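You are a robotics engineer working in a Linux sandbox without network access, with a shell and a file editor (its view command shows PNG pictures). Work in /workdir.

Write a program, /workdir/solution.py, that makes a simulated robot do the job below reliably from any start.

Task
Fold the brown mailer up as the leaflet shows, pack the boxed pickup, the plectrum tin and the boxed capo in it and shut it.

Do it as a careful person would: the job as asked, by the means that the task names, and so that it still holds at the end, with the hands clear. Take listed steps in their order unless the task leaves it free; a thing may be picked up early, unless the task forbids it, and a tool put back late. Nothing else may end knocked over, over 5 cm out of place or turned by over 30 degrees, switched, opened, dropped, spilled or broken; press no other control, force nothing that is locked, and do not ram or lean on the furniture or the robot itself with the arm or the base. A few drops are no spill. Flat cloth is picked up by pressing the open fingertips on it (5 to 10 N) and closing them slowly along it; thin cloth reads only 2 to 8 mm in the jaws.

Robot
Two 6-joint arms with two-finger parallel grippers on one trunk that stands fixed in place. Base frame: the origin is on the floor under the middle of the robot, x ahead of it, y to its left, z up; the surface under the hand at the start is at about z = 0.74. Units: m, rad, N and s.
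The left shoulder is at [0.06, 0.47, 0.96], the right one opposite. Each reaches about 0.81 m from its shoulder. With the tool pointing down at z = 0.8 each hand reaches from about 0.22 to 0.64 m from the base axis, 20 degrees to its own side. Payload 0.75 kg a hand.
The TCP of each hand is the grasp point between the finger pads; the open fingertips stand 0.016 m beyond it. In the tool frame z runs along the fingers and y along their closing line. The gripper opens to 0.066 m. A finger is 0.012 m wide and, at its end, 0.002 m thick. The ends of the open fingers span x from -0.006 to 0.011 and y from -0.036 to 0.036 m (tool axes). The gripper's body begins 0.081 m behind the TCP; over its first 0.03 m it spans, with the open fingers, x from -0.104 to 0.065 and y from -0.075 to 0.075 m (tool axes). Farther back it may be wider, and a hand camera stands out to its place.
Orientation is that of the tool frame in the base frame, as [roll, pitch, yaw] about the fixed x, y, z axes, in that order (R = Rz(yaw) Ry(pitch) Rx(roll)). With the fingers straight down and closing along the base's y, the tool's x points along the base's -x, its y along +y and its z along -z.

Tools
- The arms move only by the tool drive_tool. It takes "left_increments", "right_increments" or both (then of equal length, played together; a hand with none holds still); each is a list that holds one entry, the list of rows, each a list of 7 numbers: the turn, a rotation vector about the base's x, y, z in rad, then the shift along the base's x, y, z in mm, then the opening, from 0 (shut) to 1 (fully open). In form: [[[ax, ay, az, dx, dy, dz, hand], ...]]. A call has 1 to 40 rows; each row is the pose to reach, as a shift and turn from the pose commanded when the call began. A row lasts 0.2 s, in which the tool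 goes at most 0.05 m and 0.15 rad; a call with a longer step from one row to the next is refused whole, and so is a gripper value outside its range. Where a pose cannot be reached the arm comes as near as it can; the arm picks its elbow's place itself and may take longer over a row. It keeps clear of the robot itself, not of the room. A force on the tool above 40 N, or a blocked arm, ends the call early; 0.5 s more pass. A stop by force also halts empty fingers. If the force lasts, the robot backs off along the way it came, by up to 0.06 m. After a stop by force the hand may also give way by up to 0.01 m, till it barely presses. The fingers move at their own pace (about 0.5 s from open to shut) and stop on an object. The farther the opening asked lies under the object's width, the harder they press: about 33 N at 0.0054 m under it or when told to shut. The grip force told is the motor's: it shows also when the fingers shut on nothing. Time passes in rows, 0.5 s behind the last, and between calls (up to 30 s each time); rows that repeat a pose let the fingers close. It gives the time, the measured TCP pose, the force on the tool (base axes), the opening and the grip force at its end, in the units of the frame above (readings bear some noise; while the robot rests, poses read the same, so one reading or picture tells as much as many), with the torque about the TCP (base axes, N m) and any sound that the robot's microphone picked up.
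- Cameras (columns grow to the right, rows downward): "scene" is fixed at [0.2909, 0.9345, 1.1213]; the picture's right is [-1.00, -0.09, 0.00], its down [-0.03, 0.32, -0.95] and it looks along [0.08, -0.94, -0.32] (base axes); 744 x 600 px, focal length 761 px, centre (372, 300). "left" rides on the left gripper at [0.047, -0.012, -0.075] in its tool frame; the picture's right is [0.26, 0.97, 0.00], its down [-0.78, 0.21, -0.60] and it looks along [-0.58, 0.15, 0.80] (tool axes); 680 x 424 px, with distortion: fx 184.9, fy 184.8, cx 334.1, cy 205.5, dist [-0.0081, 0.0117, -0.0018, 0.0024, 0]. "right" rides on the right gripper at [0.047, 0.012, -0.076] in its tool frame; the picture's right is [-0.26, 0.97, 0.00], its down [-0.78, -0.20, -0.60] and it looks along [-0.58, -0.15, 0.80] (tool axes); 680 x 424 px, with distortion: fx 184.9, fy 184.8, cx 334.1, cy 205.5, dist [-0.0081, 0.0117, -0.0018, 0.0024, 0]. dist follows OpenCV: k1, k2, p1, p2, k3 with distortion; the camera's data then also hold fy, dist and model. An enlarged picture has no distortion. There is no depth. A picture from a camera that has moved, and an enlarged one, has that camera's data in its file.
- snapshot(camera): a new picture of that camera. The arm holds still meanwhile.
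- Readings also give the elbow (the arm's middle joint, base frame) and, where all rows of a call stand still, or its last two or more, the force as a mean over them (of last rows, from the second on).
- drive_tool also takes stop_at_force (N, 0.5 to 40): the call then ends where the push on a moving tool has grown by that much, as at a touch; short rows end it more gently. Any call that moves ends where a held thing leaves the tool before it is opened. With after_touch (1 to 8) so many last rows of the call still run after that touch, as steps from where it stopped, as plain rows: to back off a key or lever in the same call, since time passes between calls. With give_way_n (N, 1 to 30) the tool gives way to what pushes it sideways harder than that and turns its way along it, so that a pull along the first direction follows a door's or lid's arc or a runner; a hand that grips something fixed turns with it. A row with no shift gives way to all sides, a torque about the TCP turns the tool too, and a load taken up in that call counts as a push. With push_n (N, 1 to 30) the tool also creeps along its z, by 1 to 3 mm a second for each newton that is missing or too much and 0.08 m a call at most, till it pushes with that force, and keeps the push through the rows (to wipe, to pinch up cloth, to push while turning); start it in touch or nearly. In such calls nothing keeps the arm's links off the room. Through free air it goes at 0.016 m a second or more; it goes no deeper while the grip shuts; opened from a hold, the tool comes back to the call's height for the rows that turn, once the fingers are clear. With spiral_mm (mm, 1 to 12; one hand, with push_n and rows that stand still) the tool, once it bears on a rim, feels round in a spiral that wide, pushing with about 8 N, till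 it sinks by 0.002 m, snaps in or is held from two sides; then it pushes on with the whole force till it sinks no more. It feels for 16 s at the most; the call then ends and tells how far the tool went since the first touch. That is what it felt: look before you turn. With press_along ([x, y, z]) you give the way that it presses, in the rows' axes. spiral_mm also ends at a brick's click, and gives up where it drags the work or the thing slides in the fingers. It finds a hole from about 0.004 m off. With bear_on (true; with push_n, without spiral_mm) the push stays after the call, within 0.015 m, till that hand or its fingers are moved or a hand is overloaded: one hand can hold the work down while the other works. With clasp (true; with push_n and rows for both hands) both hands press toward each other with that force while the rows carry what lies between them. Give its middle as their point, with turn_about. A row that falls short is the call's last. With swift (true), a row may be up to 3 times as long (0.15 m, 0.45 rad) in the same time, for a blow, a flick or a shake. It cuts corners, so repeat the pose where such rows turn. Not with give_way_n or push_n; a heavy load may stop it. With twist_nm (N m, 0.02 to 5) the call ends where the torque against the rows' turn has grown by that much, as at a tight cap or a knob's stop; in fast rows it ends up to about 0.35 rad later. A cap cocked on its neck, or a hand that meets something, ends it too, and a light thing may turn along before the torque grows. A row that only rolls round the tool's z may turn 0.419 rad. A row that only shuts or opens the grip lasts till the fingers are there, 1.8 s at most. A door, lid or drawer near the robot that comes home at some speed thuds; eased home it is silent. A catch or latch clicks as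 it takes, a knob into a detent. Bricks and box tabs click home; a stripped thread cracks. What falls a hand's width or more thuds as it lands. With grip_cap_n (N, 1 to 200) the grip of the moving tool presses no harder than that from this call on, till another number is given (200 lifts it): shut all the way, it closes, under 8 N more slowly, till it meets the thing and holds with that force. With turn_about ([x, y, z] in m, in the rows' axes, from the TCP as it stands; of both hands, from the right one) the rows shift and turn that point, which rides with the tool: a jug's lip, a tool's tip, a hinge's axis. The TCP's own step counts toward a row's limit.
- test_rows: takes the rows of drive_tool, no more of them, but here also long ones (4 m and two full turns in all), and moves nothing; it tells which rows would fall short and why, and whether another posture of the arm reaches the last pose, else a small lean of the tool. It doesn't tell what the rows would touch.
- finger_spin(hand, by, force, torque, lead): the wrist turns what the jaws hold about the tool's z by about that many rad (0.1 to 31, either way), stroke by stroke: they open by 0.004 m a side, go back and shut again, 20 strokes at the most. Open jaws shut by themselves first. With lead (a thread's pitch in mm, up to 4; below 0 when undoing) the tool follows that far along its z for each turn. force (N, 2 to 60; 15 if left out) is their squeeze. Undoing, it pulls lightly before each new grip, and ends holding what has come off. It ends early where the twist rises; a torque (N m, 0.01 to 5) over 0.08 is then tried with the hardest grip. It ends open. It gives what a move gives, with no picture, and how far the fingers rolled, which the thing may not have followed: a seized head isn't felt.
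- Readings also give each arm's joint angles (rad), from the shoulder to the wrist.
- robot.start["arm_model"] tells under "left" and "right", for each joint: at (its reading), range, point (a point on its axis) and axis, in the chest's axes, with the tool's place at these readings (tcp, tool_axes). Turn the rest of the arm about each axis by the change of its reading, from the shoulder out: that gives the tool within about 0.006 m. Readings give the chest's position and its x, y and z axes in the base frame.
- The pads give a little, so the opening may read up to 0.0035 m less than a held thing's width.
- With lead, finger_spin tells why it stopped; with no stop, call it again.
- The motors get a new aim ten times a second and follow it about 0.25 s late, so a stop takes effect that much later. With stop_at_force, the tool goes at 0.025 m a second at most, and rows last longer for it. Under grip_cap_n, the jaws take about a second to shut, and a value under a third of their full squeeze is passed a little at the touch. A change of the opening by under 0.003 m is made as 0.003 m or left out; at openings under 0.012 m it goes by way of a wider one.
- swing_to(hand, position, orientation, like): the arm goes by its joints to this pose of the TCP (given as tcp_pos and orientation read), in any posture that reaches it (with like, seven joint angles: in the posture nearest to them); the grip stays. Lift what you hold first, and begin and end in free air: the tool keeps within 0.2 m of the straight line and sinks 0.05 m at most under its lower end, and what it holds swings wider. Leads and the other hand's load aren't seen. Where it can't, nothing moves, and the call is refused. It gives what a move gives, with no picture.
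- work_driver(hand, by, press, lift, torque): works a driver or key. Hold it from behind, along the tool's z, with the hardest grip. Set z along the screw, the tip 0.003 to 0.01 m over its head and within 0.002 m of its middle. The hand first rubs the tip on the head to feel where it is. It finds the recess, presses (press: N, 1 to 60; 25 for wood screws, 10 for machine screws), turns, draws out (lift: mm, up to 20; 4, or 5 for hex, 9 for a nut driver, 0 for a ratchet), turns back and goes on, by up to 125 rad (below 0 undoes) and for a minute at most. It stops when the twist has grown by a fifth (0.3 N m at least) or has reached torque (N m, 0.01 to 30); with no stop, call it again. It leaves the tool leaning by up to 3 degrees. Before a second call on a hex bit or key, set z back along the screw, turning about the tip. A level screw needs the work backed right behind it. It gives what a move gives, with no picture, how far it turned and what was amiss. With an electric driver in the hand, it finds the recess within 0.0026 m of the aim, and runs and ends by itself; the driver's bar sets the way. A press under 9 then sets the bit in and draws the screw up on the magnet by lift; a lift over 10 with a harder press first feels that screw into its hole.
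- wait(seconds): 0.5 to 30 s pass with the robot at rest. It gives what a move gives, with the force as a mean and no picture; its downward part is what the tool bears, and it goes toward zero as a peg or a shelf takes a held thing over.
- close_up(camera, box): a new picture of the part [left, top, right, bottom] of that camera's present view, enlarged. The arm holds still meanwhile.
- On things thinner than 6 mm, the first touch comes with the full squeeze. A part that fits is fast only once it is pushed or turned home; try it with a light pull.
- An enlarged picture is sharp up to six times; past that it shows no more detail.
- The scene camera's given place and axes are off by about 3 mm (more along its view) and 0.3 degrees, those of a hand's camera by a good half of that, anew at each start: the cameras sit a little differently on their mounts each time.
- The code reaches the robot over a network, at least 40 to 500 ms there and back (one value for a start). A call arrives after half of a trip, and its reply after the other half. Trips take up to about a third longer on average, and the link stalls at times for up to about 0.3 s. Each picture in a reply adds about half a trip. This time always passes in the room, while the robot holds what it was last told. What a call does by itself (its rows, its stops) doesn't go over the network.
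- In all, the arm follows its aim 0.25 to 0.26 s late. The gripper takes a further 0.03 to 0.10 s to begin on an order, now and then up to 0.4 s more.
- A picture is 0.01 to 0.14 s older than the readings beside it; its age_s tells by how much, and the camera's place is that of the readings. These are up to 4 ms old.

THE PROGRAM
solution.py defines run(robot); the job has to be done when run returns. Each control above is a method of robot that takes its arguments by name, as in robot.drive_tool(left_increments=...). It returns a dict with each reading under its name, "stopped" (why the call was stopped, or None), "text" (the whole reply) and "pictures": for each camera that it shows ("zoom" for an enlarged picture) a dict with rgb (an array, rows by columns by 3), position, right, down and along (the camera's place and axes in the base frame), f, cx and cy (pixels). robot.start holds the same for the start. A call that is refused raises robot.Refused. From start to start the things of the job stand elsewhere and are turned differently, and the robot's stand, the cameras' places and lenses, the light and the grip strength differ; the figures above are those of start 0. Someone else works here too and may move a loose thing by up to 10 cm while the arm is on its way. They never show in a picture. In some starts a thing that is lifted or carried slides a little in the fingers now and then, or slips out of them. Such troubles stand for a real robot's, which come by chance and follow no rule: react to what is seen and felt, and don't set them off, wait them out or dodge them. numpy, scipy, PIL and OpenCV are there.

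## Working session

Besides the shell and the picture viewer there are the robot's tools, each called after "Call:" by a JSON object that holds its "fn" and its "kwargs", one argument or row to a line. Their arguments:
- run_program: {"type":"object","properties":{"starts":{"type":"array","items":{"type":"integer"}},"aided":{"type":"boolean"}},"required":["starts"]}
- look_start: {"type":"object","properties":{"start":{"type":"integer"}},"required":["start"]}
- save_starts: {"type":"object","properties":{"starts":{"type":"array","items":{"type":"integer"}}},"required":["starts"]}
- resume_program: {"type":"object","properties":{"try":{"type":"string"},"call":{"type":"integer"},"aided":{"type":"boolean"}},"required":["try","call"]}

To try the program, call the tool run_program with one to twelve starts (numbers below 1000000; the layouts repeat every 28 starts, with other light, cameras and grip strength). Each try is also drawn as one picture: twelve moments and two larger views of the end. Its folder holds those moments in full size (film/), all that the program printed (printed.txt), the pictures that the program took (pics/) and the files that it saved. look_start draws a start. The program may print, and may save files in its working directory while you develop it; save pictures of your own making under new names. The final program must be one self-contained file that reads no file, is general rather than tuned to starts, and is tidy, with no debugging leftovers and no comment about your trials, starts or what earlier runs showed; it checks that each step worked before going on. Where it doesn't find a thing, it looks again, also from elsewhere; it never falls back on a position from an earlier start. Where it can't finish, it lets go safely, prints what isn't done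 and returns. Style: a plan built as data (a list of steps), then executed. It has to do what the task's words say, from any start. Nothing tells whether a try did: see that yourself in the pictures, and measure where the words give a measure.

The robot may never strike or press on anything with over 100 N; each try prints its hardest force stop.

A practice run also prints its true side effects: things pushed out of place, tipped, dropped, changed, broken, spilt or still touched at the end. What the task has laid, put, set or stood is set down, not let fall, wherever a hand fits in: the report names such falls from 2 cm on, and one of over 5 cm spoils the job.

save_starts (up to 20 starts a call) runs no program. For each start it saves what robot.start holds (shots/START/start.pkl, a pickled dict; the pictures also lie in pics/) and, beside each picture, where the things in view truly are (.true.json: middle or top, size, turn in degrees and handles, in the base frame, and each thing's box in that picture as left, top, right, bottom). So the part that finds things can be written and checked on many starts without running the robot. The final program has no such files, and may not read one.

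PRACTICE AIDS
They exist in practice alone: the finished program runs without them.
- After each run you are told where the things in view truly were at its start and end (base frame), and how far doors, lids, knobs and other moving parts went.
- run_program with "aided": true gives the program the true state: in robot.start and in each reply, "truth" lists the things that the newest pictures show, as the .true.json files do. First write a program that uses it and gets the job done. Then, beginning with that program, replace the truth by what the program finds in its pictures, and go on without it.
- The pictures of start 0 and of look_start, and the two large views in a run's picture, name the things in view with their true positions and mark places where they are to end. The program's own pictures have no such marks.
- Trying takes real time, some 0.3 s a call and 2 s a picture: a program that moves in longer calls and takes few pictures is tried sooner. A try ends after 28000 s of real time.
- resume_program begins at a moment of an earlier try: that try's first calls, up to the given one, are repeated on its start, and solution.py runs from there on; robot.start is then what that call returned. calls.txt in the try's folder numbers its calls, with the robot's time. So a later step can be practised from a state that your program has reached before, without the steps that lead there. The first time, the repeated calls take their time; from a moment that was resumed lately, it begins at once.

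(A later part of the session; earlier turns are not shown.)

```bash
cd /workdir && wc -l src/* && cat src/k_plan.py
```

```text
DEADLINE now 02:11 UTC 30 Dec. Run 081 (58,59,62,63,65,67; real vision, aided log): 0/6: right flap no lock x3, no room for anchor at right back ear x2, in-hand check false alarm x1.
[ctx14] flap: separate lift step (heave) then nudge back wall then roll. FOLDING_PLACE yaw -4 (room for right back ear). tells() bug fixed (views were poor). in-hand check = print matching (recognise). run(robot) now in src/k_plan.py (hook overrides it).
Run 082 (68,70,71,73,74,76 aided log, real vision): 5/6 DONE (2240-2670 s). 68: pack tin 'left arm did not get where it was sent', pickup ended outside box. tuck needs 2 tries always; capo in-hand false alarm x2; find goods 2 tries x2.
   336 src/a_core.py
   101 src/b_model.py
   401 src/c_vision.py
   120 src/d_room.py
    98 src/e_goods.py
   232 src/f_job.py
   214 src/g_stroke.py
   225 src/h_fold.py
   120 src/i_pack.py
   504 src/k_plan.py
  2351 total
# ------------------------------------------------------------------ the steps of the job

# Places (x, y, yaw) for the mailer at which both arms have room for a stage of the work.
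CREASING_PLACE = (315, 100, 0)
FOLDING_PLACE = (405, 98, -4)
PACKING_PLACE = (345, 10, 0)
SHUTTING_PLACE = (370, 100, 0)
BOARD_LINE = -156  # the work needs the table to the left of this y
SLOTS = {"pickup": -50, "tin": 50, "capo": 0}


def within(job, limits):
    return all(low <= job.mailer[name] <= high for name, (low, high) in limits.items())


def corners(block):
    return block.centre + (block.half * list(itertools.product((1, -1), repeat=3))) @ block.rot.T


def find_goods(job):
    """Look for the board, and for the things that are not packed yet."""
    if not job.things:
        job.locate(["board"])
    job.locate([name for name in SIZES if name not in job.packed],
               np.concatenate([corners(block) for block in job.things.values()]))
    if job.board_home is None:
        job.board_home = job.things["board"].centre


def push_board(job, onward, distance):
< truncated lines 113-232 >
...ing["right"] = "wing"
    let_go(job, "left")
    over.go()
    press = perform(job, "left", [wall_press(job.mailer, lean, azimuth, closing) for lean in (15, 30)
                                  for azimuth in (90, 135) for closing in (0, 90)])
    for stroke in (over, press, over, press):
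        stroke.go()
    job.park("left")
    over.go()
    job.holding["right"] = None
    job.mailer = job.mailer.but({"left back ear": -40, "right back ear": -40})
    job.inspect("back", "left back ear", "right back ear")


def fold_back_ear(job, side):
    strokes = [ear_in(job.mailer, "back", side, azimuths, lean, height, 6)
               for lean, height in ((50, 14), (56, 19))
               for azimuths in ((75, 90, 120), (85, 85, 120), (85, 100, 120), (85, 85, 110))]
    anchor(job, OTHER[side], [(-25, -20 * SIDES[side]), (-25, -50 * SIDES[side])], strokes)
    perform(job, side, strokes)
    let_go(job, OTHER[side])
    job.inspect("back", "left back ear", "right back ear")


def front_ears(m, side):
    return [ear_in(m.but({"front": 90}), "front", side, [azimuth] * 3, lean, 40, 10)
            for lean in (12, 25) for azimuth in (90, 135, 180, 45)]


def flaps(m, side):
    return [flap_roll(m.but({"front": 90}), side, u, tilt, spin)
            for u, tilt in ((-5, 5), (-10, 10)) for spin in (0, 180, -180)]


def hold_front(job, name, *tasks):
    """Have a hand hold the front wall upright; tasks make the strokes that the other is to do."""
    if job.holding[name] == "front wall":
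        return
    if job.mailer["front"] < 42:
        raise_wall(job, "front")
        hold_front(job, "right", front_ears)
        return hold_front(job, name, *tasks)
    stroke = perform_hold(job, name, "front wall",
                          [wall_top(job.mailer, name, v, slant, FOLDING_PLACE)
                           for slant in (25, 35, 45, 15) for v in (15, 30, 0, 50, 65)],
                          [task(job.mailer.moved(FOLDING_PLACE), OTHER[name]) for task in tasks],
                          [name + " front ear"])
    let_go(job, OTHER[name])
    stroke.go()
    job.inspect("front", "left front ear", "right front ear")


def fold_front_ear(job, side):
    if OTHER[side] in job.locked:
        hold_side(job, OTHER[side], PACKING_PLACE, front_ears)
    else:
        hold_front(job, OTHER[side], front_ears, *([flaps] if side == "right" else []))
    perform(job, side, front_ears(job.mailer, side))
    job.inspect(f"{side} front ear", "back")


def hold_side(job, name, place, *tasks):
    """Have a hand draw the mailer to a place by its side wall, and hold it there."""
    if job.holding[name] != "side wall":
        let_go(job, OTHER[name])
        stroke = perform_hold(job, name, "side wall",
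                              [wall_side(job.mailer, name, u, tilt, place)
                               for u, tilt in ((-10, 25), (-20, 15), (0, 35), (-25, 25))],
                              [task(job.mailer.moved(place), OTHER[name]) for task in tasks])
        job.rig.trim(name)
        stroke.go()
        job.inspect()


def heave(job, name, rise):
    """The hand that holds the mailer lifts it, or sets it down again."""
    way = job.arms[name].way._replace(force=np.zeros(3))
    moved = way._replace(pos=way.pos + UP * rise, stay=0.6)
    job.rig.follow(name, way._replace(stay=0.6), moved, moved._replace(force=UP * 8 * min(np.sign(rise), 0)))


def seat_tabs(job, side, clicks):
    """From a low squeeze on a rolled wall, push its tabs down into their slots till they click.

    Rocking the jaws lifts the tabs over the base, and a light grip drags them down by friction.
    """
    arm, rig, along = job.arms[side], job.rig, job.mailer.rot[:, 0] * SIDES[side]
    low = arm.way
    for rise, cap, force in ((0, 8, 20), (10, 13, 25), (22, 8, 22)):
        if rig.clicks < clicks + 2:
            held = low._replace(pos=low.pos + UP * rise)
            if rise:
                rig.follow(side, held._replace(gap=15.0, stay=0.4), held)
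            rig.follow(side, held._replace(rot=rot_exp(along * -0.14) @ low.rot, stay=0.4), held)
            rig.cap = cap
            rig.follow(side, held._replace(stay=0.6),
                       *(Way(held.pos - UP * depth, low.rot, 0.0, -UP * force * share, 12)
                         for depth, share in ((2, 0.6), (6, 0.95), (12, 1))), rest=4)
            there = low._replace(pos=vec(*low.pos[:2], arm.tip()[0][2]))
            rig.follow(side, there, there._replace(gap=15.0))
            rig.cap = FULL_GRIP
    top = Way(low.pos + UP * 58 - np.cross(UP, along) * 2, rot_exp(along * -0.07) @ low.rot)
    above = top._replace(pos=top.pos + UP * 14)
    rig.follow(side, above._replace(gap=18.0), above)
    for push in (17, 25):
        if rig.clicks < clicks + 2:
            rig.trim(side)
            rig.follow(side, top, top._replace(force=-UP * push, stay=0.8), top, above)


def hold_for_flap(job, side):
    if OTHER[side] in job.locked:
        hold_side(job, OTHER[side], PACKING_PLACE, flaps)
    else:
        hold_front(job, OTHER[side], flaps)


def lift_flap(job, side):
    """Bend a side flap up a little; the other hand lifts the mailer to let a finger under it."""
    hold_for_flap(job, side)
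    stroke = perform(job, side, [flap_lift(roll, side) for roll in flaps(job.mailer, side)])
    for rise in (51, -51):
        heave(job, OTHER[side], rise)
        stroke.go()
    job.inspect(side + " outer", "back")


def roll_flap(job, side):
    """Roll a side flap over the ears, which lie low enough only while the back wall is upright."""
    holder, clicks = OTHER[side], job.rig.clicks - job.clicks[side]
    hold_for_flap(job, side)
    for _ in range(2):
        if not job.locked and not within(job, {"back": (88.5, 93.5)}):
            perform(job, side, [wall_upright(job.mailer, side, slant) for slant in (20, 30, 10, 45)])
            job.inspect("back")
    stroke = perform(job, side, flaps(job.mailer, side))
    while stroke.moments:
        stroke.go()
    seat_tabs(job, side, clicks)
    job.clicks[side] = job.rig.clicks - clicks
    if job.clicks[side] >= 2:
        job.locked.add(side)
        job.mailer = job.last_seen = job.mailer.but({"front": 90, "back": 90})
        let_go(job, holder)
    job.inspect(side + " outer", side + " inner", holder + " front ear", holder + " back ear")


def bring(job, place, slack):
    """Draw the open box to a place, unless it is near it."""
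    if not is_near(job, place, slack):
        name = "left" if job.mailer["y"] + place[1] > 150 else "right"
        hold_side(job, name, place)
        let_go(job, name)


def packings(job, name):
    m, block = job.mailer, job.things[name]
    turns = (m["yaw"] - bearing(block.rot[:, 0])) % 180 + vec(0, -180, 180, -360)
    vias = sorted(itertools.product((-70, 0, 70, 140, 210), (-210, -280, -350)),
                  key=lambda via: np.linalg.norm(m.point(*via, 0) - block.centre))
    return [packing(m, block, SLOTS[name], turn, via, corner)
            for turn in sorted(turns, key=abs) for via in [m.local(block.centre)[:2]] + vias
            for corner in (False, True)]


def hover(job, name):
    """Take the right hand over a thing, till a look from there shows it right between the jaws."""
    for _ in range(3):
        block = job.things[name]
        stroke = Stroke(job, best_choice(job, "right", packings(job, name), handled=[name, "board"]))
        seen, score = settle([stroke.view], name, block)
        if score < 0.55:
            raise Failed(f"the {name} is no longer where it was")
        job.things[name] = seen
        if np.linalg.norm(corners(seen) - corners(block), axis=1).max() < 3.5:
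            break
    return stroke


def pack(job, name):
    """Pick a thing up, see how it sits in the jaws, set it down in the mailer and see it lie there."""
    arm, rig = job.arms["right"], job.rig
    bring(job, PACKING_PLACE, (22, 22, 9))
    find_goods(job)
    stroke = hover(job, name)
    rig.cap, block = 18, job.things[name]
    job.way_back = [moment.way for moment in stroke.moments[-6::-1]]
    grasp = job.way_back[-1]
    stroke.go()
    if abs(arm.gap - 2 * block.half[1]) > 5:
        raise Failed(f"the {name} is not in the jaws")
    rig.laden = True
    del job.things[name]
    stroke.go()
    rig.trim("right")
    pos, rot = arm.tip()
    turn = rot @ grasp.rot.T
    held = Block(turn @ block.rot, pos + turn @ (block.centre - grasp.pos), block.half)
    view = job.snap("right")
    job.confirm(view)
    seen, score = recognise(view, held, stroke.view, block)
    if score < 0.5 and name in job.doubted:
        seen = held
    elif score < 0.5:
        job.doubted.add(name)
        raise Failed(f"the {name} does not sit in the jaws as it should")
    slip = (seen.centre - held.centre) @ job.mailer.rot[:, 0]
    if abs(slip) > 16 or corners(seen)[:, 2].min() < corners(held)[:, 2].min() - 12:
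        raise Failed(f"the {name} has slid in the jaws")
    stroke.shift(-slip * job.mailer.rot[:, 0])
    stroke.go()
    rig.cap, rig.laden = FULL_GRIP, False
    stroke.go()
    job.inspect()
    job.locate([name], interior(job.mailer))
    if inside(job.mailer, job.things[name].centre):
        del job.things[name]
        job.packed.add(name)


def put_back(job):
    """Take the thing that the right hand holds back the way it came, and let go of it there."""
    pos, rot = job.arms["right"].tip()
    nearest = np.argmin([np.linalg.norm((way.pos - pos) * vec(1, 1, 0.1)) + 20 * np.linalg.norm(way.rot - rot)
                         for way in job.way_back])
    job.rig.follow("right", *job.way_back[nearest:])


def tucks(m, side):
    return [tuck_fold(m, side, slant) for slant in (25, 35, 15)]


def fold_tuck(job):
    hold_side(job, "left", SHUTTING_PLACE, tucks)
    perform(job, "right", tucks(job.mailer, "right"))
    let_go(job, "left")
    job.inspect("tuck", "lid")


def fold_wings(job):
    bring(job, SHUTTING_PLACE, (25, 25, 9))
    in_step(job, best_pair(job, *({side: [wings_fold(job.mailer, side, slant, peak)
                                          for slant in (35, 42, 28)] for side in SIDES}
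                                  for peak in (100, 92, 84))))
    job.inspect("left wing", "right wing", "lid")


def squeeze_wings(job):
    bring(job, SHUTTING_PLACE, (30, 30, 12))
    in_step(job, best_pair(job, {side: [wings_squeeze(job.mailer, side, slant)
                                         for slant in (30, 20, 40, 10)] for side in SIDES}))
    job.inspect("left wing", "right wing", "lid", "tuck")


def shut_lid(job):
    strokes = [lid_shut(job.mailer, v, lean) for v in (-55, -45) for lean in (0, -15, 15, -30)]
    perform_hold(job, "right", "table", [back_stop(job.mailer, "right", lean, azimuth)
                                         for lean in (42, 35) for azimuth in (72, 80)], [strokes])
    perform(job, "left", strokes)
    let_go(job, "right")
    job.inspect("lid", "tuck")


Step = namedtuple("Step", "title action check")


def make_plan():
    def step(title, action, check, *arguments):
        return Step(title, lambda job: action(job, *arguments), lambda job: check(job, *arguments))

    def fold(title, action, limits, unless, *arguments):
        """A step that is done when creases are within limits, or when they no longer matter."""
        return Step(title, lambda job: action(job, *arguments),
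                    lambda job: unless(job, *arguments) or within(job, limits))

    def wings(low, high):
        return {f"{side} wing": (low, high) for side in SIDES}

    def locked(job, side="right"):
        return side in job.locked

    def shut(job):
        return within(job, {"lid": (78, 100)})

    return [
        step("find the mailer", survey, lambda job: job.calibrated),
        step("find the goods", find_goods, lambda job: job.board_home is not None),
        step("push the board aside", clear_board, board_is_clear),
        step("lay the blank square", square_blank, blank_is_square),
        fold("fold the back wall up", fold_back_wall, {"back": (75, 110)}, locked),
        *(fold(f"turn the {side} back ear in", fold_back_ear, {f"{side} back ear": (66, 120)},
               locked, side) for side in SIDES),
        *(fold(f"fold the front wall up and its {side} ear in", fold_front_ear,
               {f"{side} front ear": (66, 120)}, locked, side) for side in SIDES),
        *(entry for side in ("right", "left") for entry in (
            fold(f"lift the {side} side flap", lift_flap, {f"{side} outer": (13, 100)}, locked, side),
            step(f"roll the {side} side wall over", roll_flap, locked, side))),
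        *(step(f"pack the {name}", pack, lambda job, name: name in job.packed, name)
          for name in SLOTS),
        fold("bend the tuck flap", fold_tuck, {"tuck": (50, 110)}, shut),
        fold("bend the wings", fold_wings, wings(42, 120), shut),
        fold("turn the wings in", squeeze_wings, {**wings(80, 120), "lid": (20, 100)}, shut),
        fold("shut the lid", shut_lid, {"lid": (85, 100), "tuck": (80, 110)}, lambda job: False),
        step("put the board back", return_board, board_is_home),
    ]


def release(job):
    """Set down or let go of whatever the hands hold, and take them clear."""
    with suppress(Failed, job.robot.Refused):
        if job.rig.laden:
            put_back(job)
    job.rig.cap, job.rig.laden, job.doubtful = FULL_GRIP, False, job.loose()
    for name in sorted(SIDES, key=lambda name: bool(job.holding[name])):
        if np.abs(job.arms[name].goal - PARKED).max() > 0.01:
            job.holding[name] = job.holding[name] or "something"
        with suppress(Failed, job.robot.Refused):
            let_go(job, name)
        with suppress(job.robot.Refused):
            job.rig.swing(name, PARKED)


def recover(job):
    """After trouble: get both hands clear, and look at the mailer afresh."""
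    for _ in range(3):
        release(job)
        with suppress(Failed, job.robot.Refused):
            return job.calibrated and job.inspect(*CREASES)


def execute(job, plan):
    """Always carry out the first step that is not done, till none is left or one keeps failing."""
    misses = Counter()
    for _ in range(3 * len(plan)):
        step = next((step for step in plan if not step.check(job)), None)
        if step is None or misses[step] == 5:
            break
        try:
            step.action(job)
            job.cramped = False
        except (Failed, job.robot.Refused) as trouble:
            print(f"{step.title}: {trouble}")
            job.cramped = isinstance(trouble, Cramped)
            recover(job)
        misses[step] = 0 if step.check(job) else misses[step] + 1


def run(robot):
    job, plan = Job(robot), make_plan()
    try:
        execute(job, plan)
    finally:
        release(job)
    undone = [step.title for step in itertools.dropwhile(lambda step: step.check(job), plan)]
    print("Not done: " + "; ".join(undone) if undone else "The mailer is folded, packed and shut.")
```

```bash
cd /workdir && cat src/i_pack.py
```

```text
# ------------------------------------------------------------------ strokes that pack and shut

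GRASP = about_v(-16) @ attitude(0, 0, -90)
GRIP_HEIGHT = 5.5


def packing(m, block, v, turn, via):
    """Take a thing across its width, carry it low and set it down in the mailer.

    The hand turns by an angle at a place on its way, and near a side wall it leans inwards.
    """
    def held(share):
        lean = 12 * np.sign(v) * (1 if within else share)
        return m.rot @ about_w((share - 1) * turn) @ about_u(lean)

    def carrying(pos, share=1.0):
        return Moment(Way(pos, held(share) @ GRASP, speed=70), m)

    def leg(start, end, shares=(1, 1)):
        count = int(max(np.linalg.norm(end - start) / 26, abs(turn * (shares[1] - shares[0])) / 16)) + 1
        return [carrying(start + t * (end - start), np.interp(t, (0, 1), shares))
                for t in np.arange(1, count + 1) / count]

    within = inside(m, block.centre)
    width, rot, back = 2 * block.half[1], held(1) @ GRASP, held(1) @ UP
    grasp = block.centre + held(0) @ vec(-4, 0, GRIP_HEIGHT - block.half[2])
    down = m.point(-4, v, CARD + block.half[1] * abs(held(1)[2, 1])) + back * GRIP_HEIGHT
    above = down + back * 86
    midway, beside = m.point(*via, 42), m.point(-20, -150, 42)
    raised, gap = vec(*beside[:2], above[2]), width + (9 if within else 20)
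    taking = [Moment(Way(grasp + held(0) @ UP * (75 if within else 55), held(0) @ GRASP, gap), m),
              Moment(Way(grasp, held(0) @ GRASP, gap), m),
              Moment(Way(grasp, held(0) @ GRASP, speed=100, stay=1.2), m, True),
              carrying(grasp + UP * 28, 0)]
    if within:
        way = leg(down + back * 28, down + back * 28, (0, 1))
        way[-1] = pause(way[-1])
    else:
        way = (leg(grasp + UP * 28, midway, (0, 0)) + leg(midway, midway, (0, 0.85))
               + leg(midway, beside, (0.85, 1)))
        way[-1] = pause(way[-1])
        way += leg(beside, raised) + leg(raised, above)
    return taking + way + [
        Moment(Way(down + back * 8, rot), m), Moment(Way(down, rot, 0.0, -UP * 2, 20, 0.4), m),
        Moment(Way(down, rot, width + 7, speed=100), m, True),
        Moment(Way(down + back * 30, rot, width + 7), m),
        Moment(Way(above + back * 10 - m.rot[:, 0] * 10, rot, width + 7), m)]


def tuck_fold(m, side, slant):
    """Pinch the tuck flap from its side, and turn it in while the lid stays where it is."""
    s, start, peak, rest = SIDES[side], m["tuck"], 126, 58

    def moment(angle, gap=0.0, back=0.0):
        return grip(m.but({"tuck": angle}), "tuck", 283, 56 * s, s * (90 - slant), gap, back=back)

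    return ([moment(start, 40, 50), moment(start, 40)]
            + [moment(angle) for angle in np.linspace(start, peak, 5)]
            + [stay(moment(peak), RELAXING / 2), moment((peak + rest) / 2), moment(rest), moment(rest, 26), moment(rest, 26, 50)])


def wings_fold(m, side, slant, peak):
    """For either hand: pinch a wing and turn it in, in turn with the other hand.

    The lid leans back meanwhile, so that the wings pass over the side walls.
    """
    def moment(right, left, lid, gap=0.0, back=0.0):
        shape = m.but({"right wing": right, "left wing": left, "lid": lid})
        return grip(shape, side + " wing", 200, 119 * SIDES[side], SIDES[side] * slant, gap,
                    back=back)

    right, left, lid, rest = m["right wing"], m["left wing"], m["lid"], 0.53 * peak
    return ([moment(right, left, lid, 40, 55), moment(right, left, lid, 40), moment(right, left, lid)]
            + [moment(angle, left, -6) for angle in np.linspace(right, peak, 5)[1:]]
            + [stay(moment(peak, left, -6), RELAXING), moment(75, left, -6)]
            + [moment(rest, angle, -6) for angle in np.linspace(left, peak, 5)]
            + [stay(moment(rest, peak, -6), RELAXING), moment(rest, 75, -6)]
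            + [moment(rest, rest, 0, gap, back) for gap, back in ((0, 0), (26, 0), (26, 55))])


def wings_squeeze(m, side, slant):
    """For either hand: roll a wing on, squeeze it flat against the lid and bend the lid by it.

    The finger slides towards the crease as it pushes, so that it does not shove the mailer away.
    """
    s, wing = SIDES[side], side + " wing"

    def moment(angle, gap, load=0.0, lid=m["lid"], back=0.0):
        shape = m.but({"right wing": angle, "left wing": angle, "lid": lid})
        rot = grip(shape, "lid", 0, 0, s * (90 - slant)).way.rot
        reach = np.interp(angle, (45, 97), (53, 38))
        tip = shape.on(wing, 200, (86.8 + reach) * s, -3 if gap else 1.5) - rot[:, 2] * back
        return Moment(Way(tip - rot[:, 1] * gap / 2, rot, gap, shape.axes(wing)[:, 2] * load), shape)

    start = min(m["right wing"], m["left wing"], 60) - 8
    return ([moment(start, 60, back=40), moment(start, 60), moment(72, 66, 1.2), moment(97, 66, 2.7),
             moment(120, 50, 3), moment(140, 36, 2), moment(156, 24, 1)]
            + slowly([moment(174, 0, lid=lid) for lid in np.linspace(m["lid"], 68, 4)]
                     + [moment(152, 26, lid=54), moment(122, 44, lid=40)], 70)
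            + [moment(90, 52, lid=32), moment(90, 52, lid=32, back=45)])


def lid_shut(m, v, lean):
    """Open jaws take the edge between lid and tuck flap, lead the flap in and press the lid home."""
    def moment(lid, tuck, on_lid=0.0, on_tuck=0.0, free=0.0, rise=0.0):
        shape = m.but({"lid": lid, "tuck": tuck})
        rear = shape.on("lid", 217, v, -2.5)
        span = (1 - free) * (rear - shape.on("tuck", 290, v, -2.5)) + free * JAWS * m.rot[:, 0]
        y, x, gap = unit(span), m.rot[:, 1], min(np.linalg.norm(span), JAWS)
        rot = np.stack([x, y, np.cross(x, y)], axis=1) @ about_v(lean)
        force = shape.axes("lid")[:, 2] * on_lid + shape.axes("tuck")[:, 2] * on_tuck
        return Moment(Way(rear - y * gap / 2 + UP * rise, rot, gap, force, 25), shape)

    lid, tuck = np.clip(m["lid"], 40, 50), m["tuck"]
    return [moment(lid, tuck, rise=45), moment(lid, tuck), moment(50, tuck + 8, 0.5, 0.4),
            moment(51, 80, 0.4, 1.6), moment(52, 100, 0.6, 2.8),
            stay(moment(52, 120, 1.0, 4.0)), moment(60, 120, 1.4, 4.0), moment(67, 116, 1.8, 3.6),
            moment(69, 108, 3, free=0.5), moment(72, 108, 3, free=1), moment(80, 100, 4, free=1),
            moment(90, 90, 5, free=1), stay(moment(91, 90, 10, free=1), 3),
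            moment(90, 90, free=1), moment(90, 90, free=1, rise=45)]
```

```bash
cd /workdir && sed -n 25,150p src/k_plan.py
```

```text
               np.concatenate([corners(block) for block in job.things.values()]))
    if job.board_home is None:
        job.board_home = job.things["board"].centre


def push_board(job, onward, distance):
    perform(job, "right", [board_push(job.mailer, job.things["board"], onward, distance, lean)
                           for lean in (0, 7, -8, -20, -35, 14, 20)], handled=job.things)
    job.things = {name: block._replace(centre=block.centre + onward * distance)
                  for name, block in job.things.items()}
    find_goods(job)


def board_is_clear(job):
    return job.packed == set(SLOTS) or corners(job.things["board"])[:, 1].max() < BOARD_LINE


def clear_board(job):
    """Push the board to the right, square to one of its edges."""
    board, options = job.things["board"], []
    for onward in np.concatenate([board.rot.T[:2], -board.rot.T[:2]]):
        if onward[1] < -0.3:
            distance = (BOARD_LINE - 12 - corners(board)[:, 1].max()) / onward[1]
            x = corners(board)[:, 0] + onward[0] * distance
            options.append((distance + 3 * max(185 - x.min(), x.max() - 660, 0), distance, onward))
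    _, distance, onward = min(options, key=lambda option: option[0])
    push_board(job, onward, distance)


def board_is_home(job):
    return np.linalg.norm(job.things["board"].centre - job.board_home) < 25


def return_board(job):
    board = job.things["board"]
    way = (job.board_home - board.centre) @ board.rot
    axis = np.abs(way[:2]).argmax()
    push_board(job, board.rot[:, axis] * np.sign(way[axis]), abs(way[axis]))


def is_near(job, place, slack):
    """Whether the mailer lies near a place; it has to be nearer after a hand has lacked room."""
    return np.all(np.abs(np.subtract(job.mailer.place, place)) * (3 if job.cramped else 1) < slack)


def working_place(job):
    return CREASING_PLACE if job.mailer["back"] < 70 else FOLDING_PLACE


def blank_is_square(job):
    return (job.locked or is_near(job, working_place(job), (15, 15, 6))
            or (job.mailer["front"] > 42 and not job.cramped))


def square_blank(job):
    """Press on the blank with both hands, and slide it as far as they can to its place."""
    m = job.mailer
    for name in SIDES:
        let_go(job, name)
    places = {"right": [(0, -135), (0, -205), (0, -55), (190, -115)],
              "left": [(0, 135), (0, 55), (0, 205), (190, 40), (0, 0)]}
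    for reach in (1, 0.6, 0.3):
        shapes = [m.moved(working_place(job), share) for share in np.linspace(0, reach, 5)]
        strokes = {name: [
            blank_drag(name, shapes, u, v, lean) for u, v in places[name] for lean in (20, 8, 32, 45)
            if panel_at(u, v) not in m.raised()
            and min(job.arms[name].radius(shape.point(u, v, 0)) for shape in shapes) > STIFF]
            for name in SIDES}
        for pair in pairs(job, strokes, m.raised()):
            in_step(job, pair)
            return job.inspect()
    raise Failed("the blank is out of reach")


def anchor(job, name, places, *tasks):
    """Press the mailer on the table while the other hand works on it."""
    for hand in SIDES:
        let_go(job, hand)
    shapes = [moment.mailer for strokes in tasks for moment in strokes[0][::-3]]
    perform_hold(job, name, "table", anchors(job.mailer, name, places, 15, shapes), tasks)
    job.arms[name].sliding *= 0.3


def perform_hold(job, name, what, options, tasks, spared=()):
    stroke = Stroke(job, best_hold(job, name, options, tasks, spared)).go()
    job.holding[name] = what
    return stroke


def raise_wall(job, wall):
    """Lift a wall by its left ear, and keep it up."""
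    ear, (peak, slants, bends, places) = f"left {wall} ear", {
        "back": (80, (25, 32, 18), (20, 30), [(40, 0), (40, -30), (25, -30)]),
        "front": (65, (20, 30, 10), (35, 25), [(-45, 0), (-45, -30), (-45, 20)])}[wall]

    def lifts(push):
        return [ear_lift(job.mailer, wall, "left", lean, push) for lean in (0, 10, -10)]

    def raises(m):
        return [ear_raise(m, wall, "left", slant, peak, bend) for slant in slants for bend in bends]

    def ear_is_up():
        return job.mailer.on(ear, *PANELS[ear].outline.mean(axis=0))[2] > TABLE + 9.5

    anchor(job, "right", places, lifts(8), raises(job.mailer.but({ear: 22})))
    for push in (8, 9.5, 6.5):
        if not ear_is_up():
            perform(job, "left", lifts(push))
            job.inspect(ear)
    if not ear_is_up():
        raise Failed(f"the {ear} stayed on the table")
    perform(job, "left", raises(job.mailer))
    job.holding["left"] = "ear"
    let_go(job, "right")
    job.inspect(wall, ear)
    if job.mailer[wall] < peak - 25:
        raise Failed(f"the {wall} wall did not come up")


def fold_back_wall(job):
    """Fold the back wall so far over that it springs back to upright."""
    if job.mailer["back"] < 35:
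        raise_wall(job, "back")
    over = perform(job, "right", [wing_over(job.mailer, "right", slant, (*FOLDING_PLACE[:2], yaw))
                                  for yaw in (-5, 0) for slant in (20, 30, 10)])
    job.holding["right"] = "wing"
```

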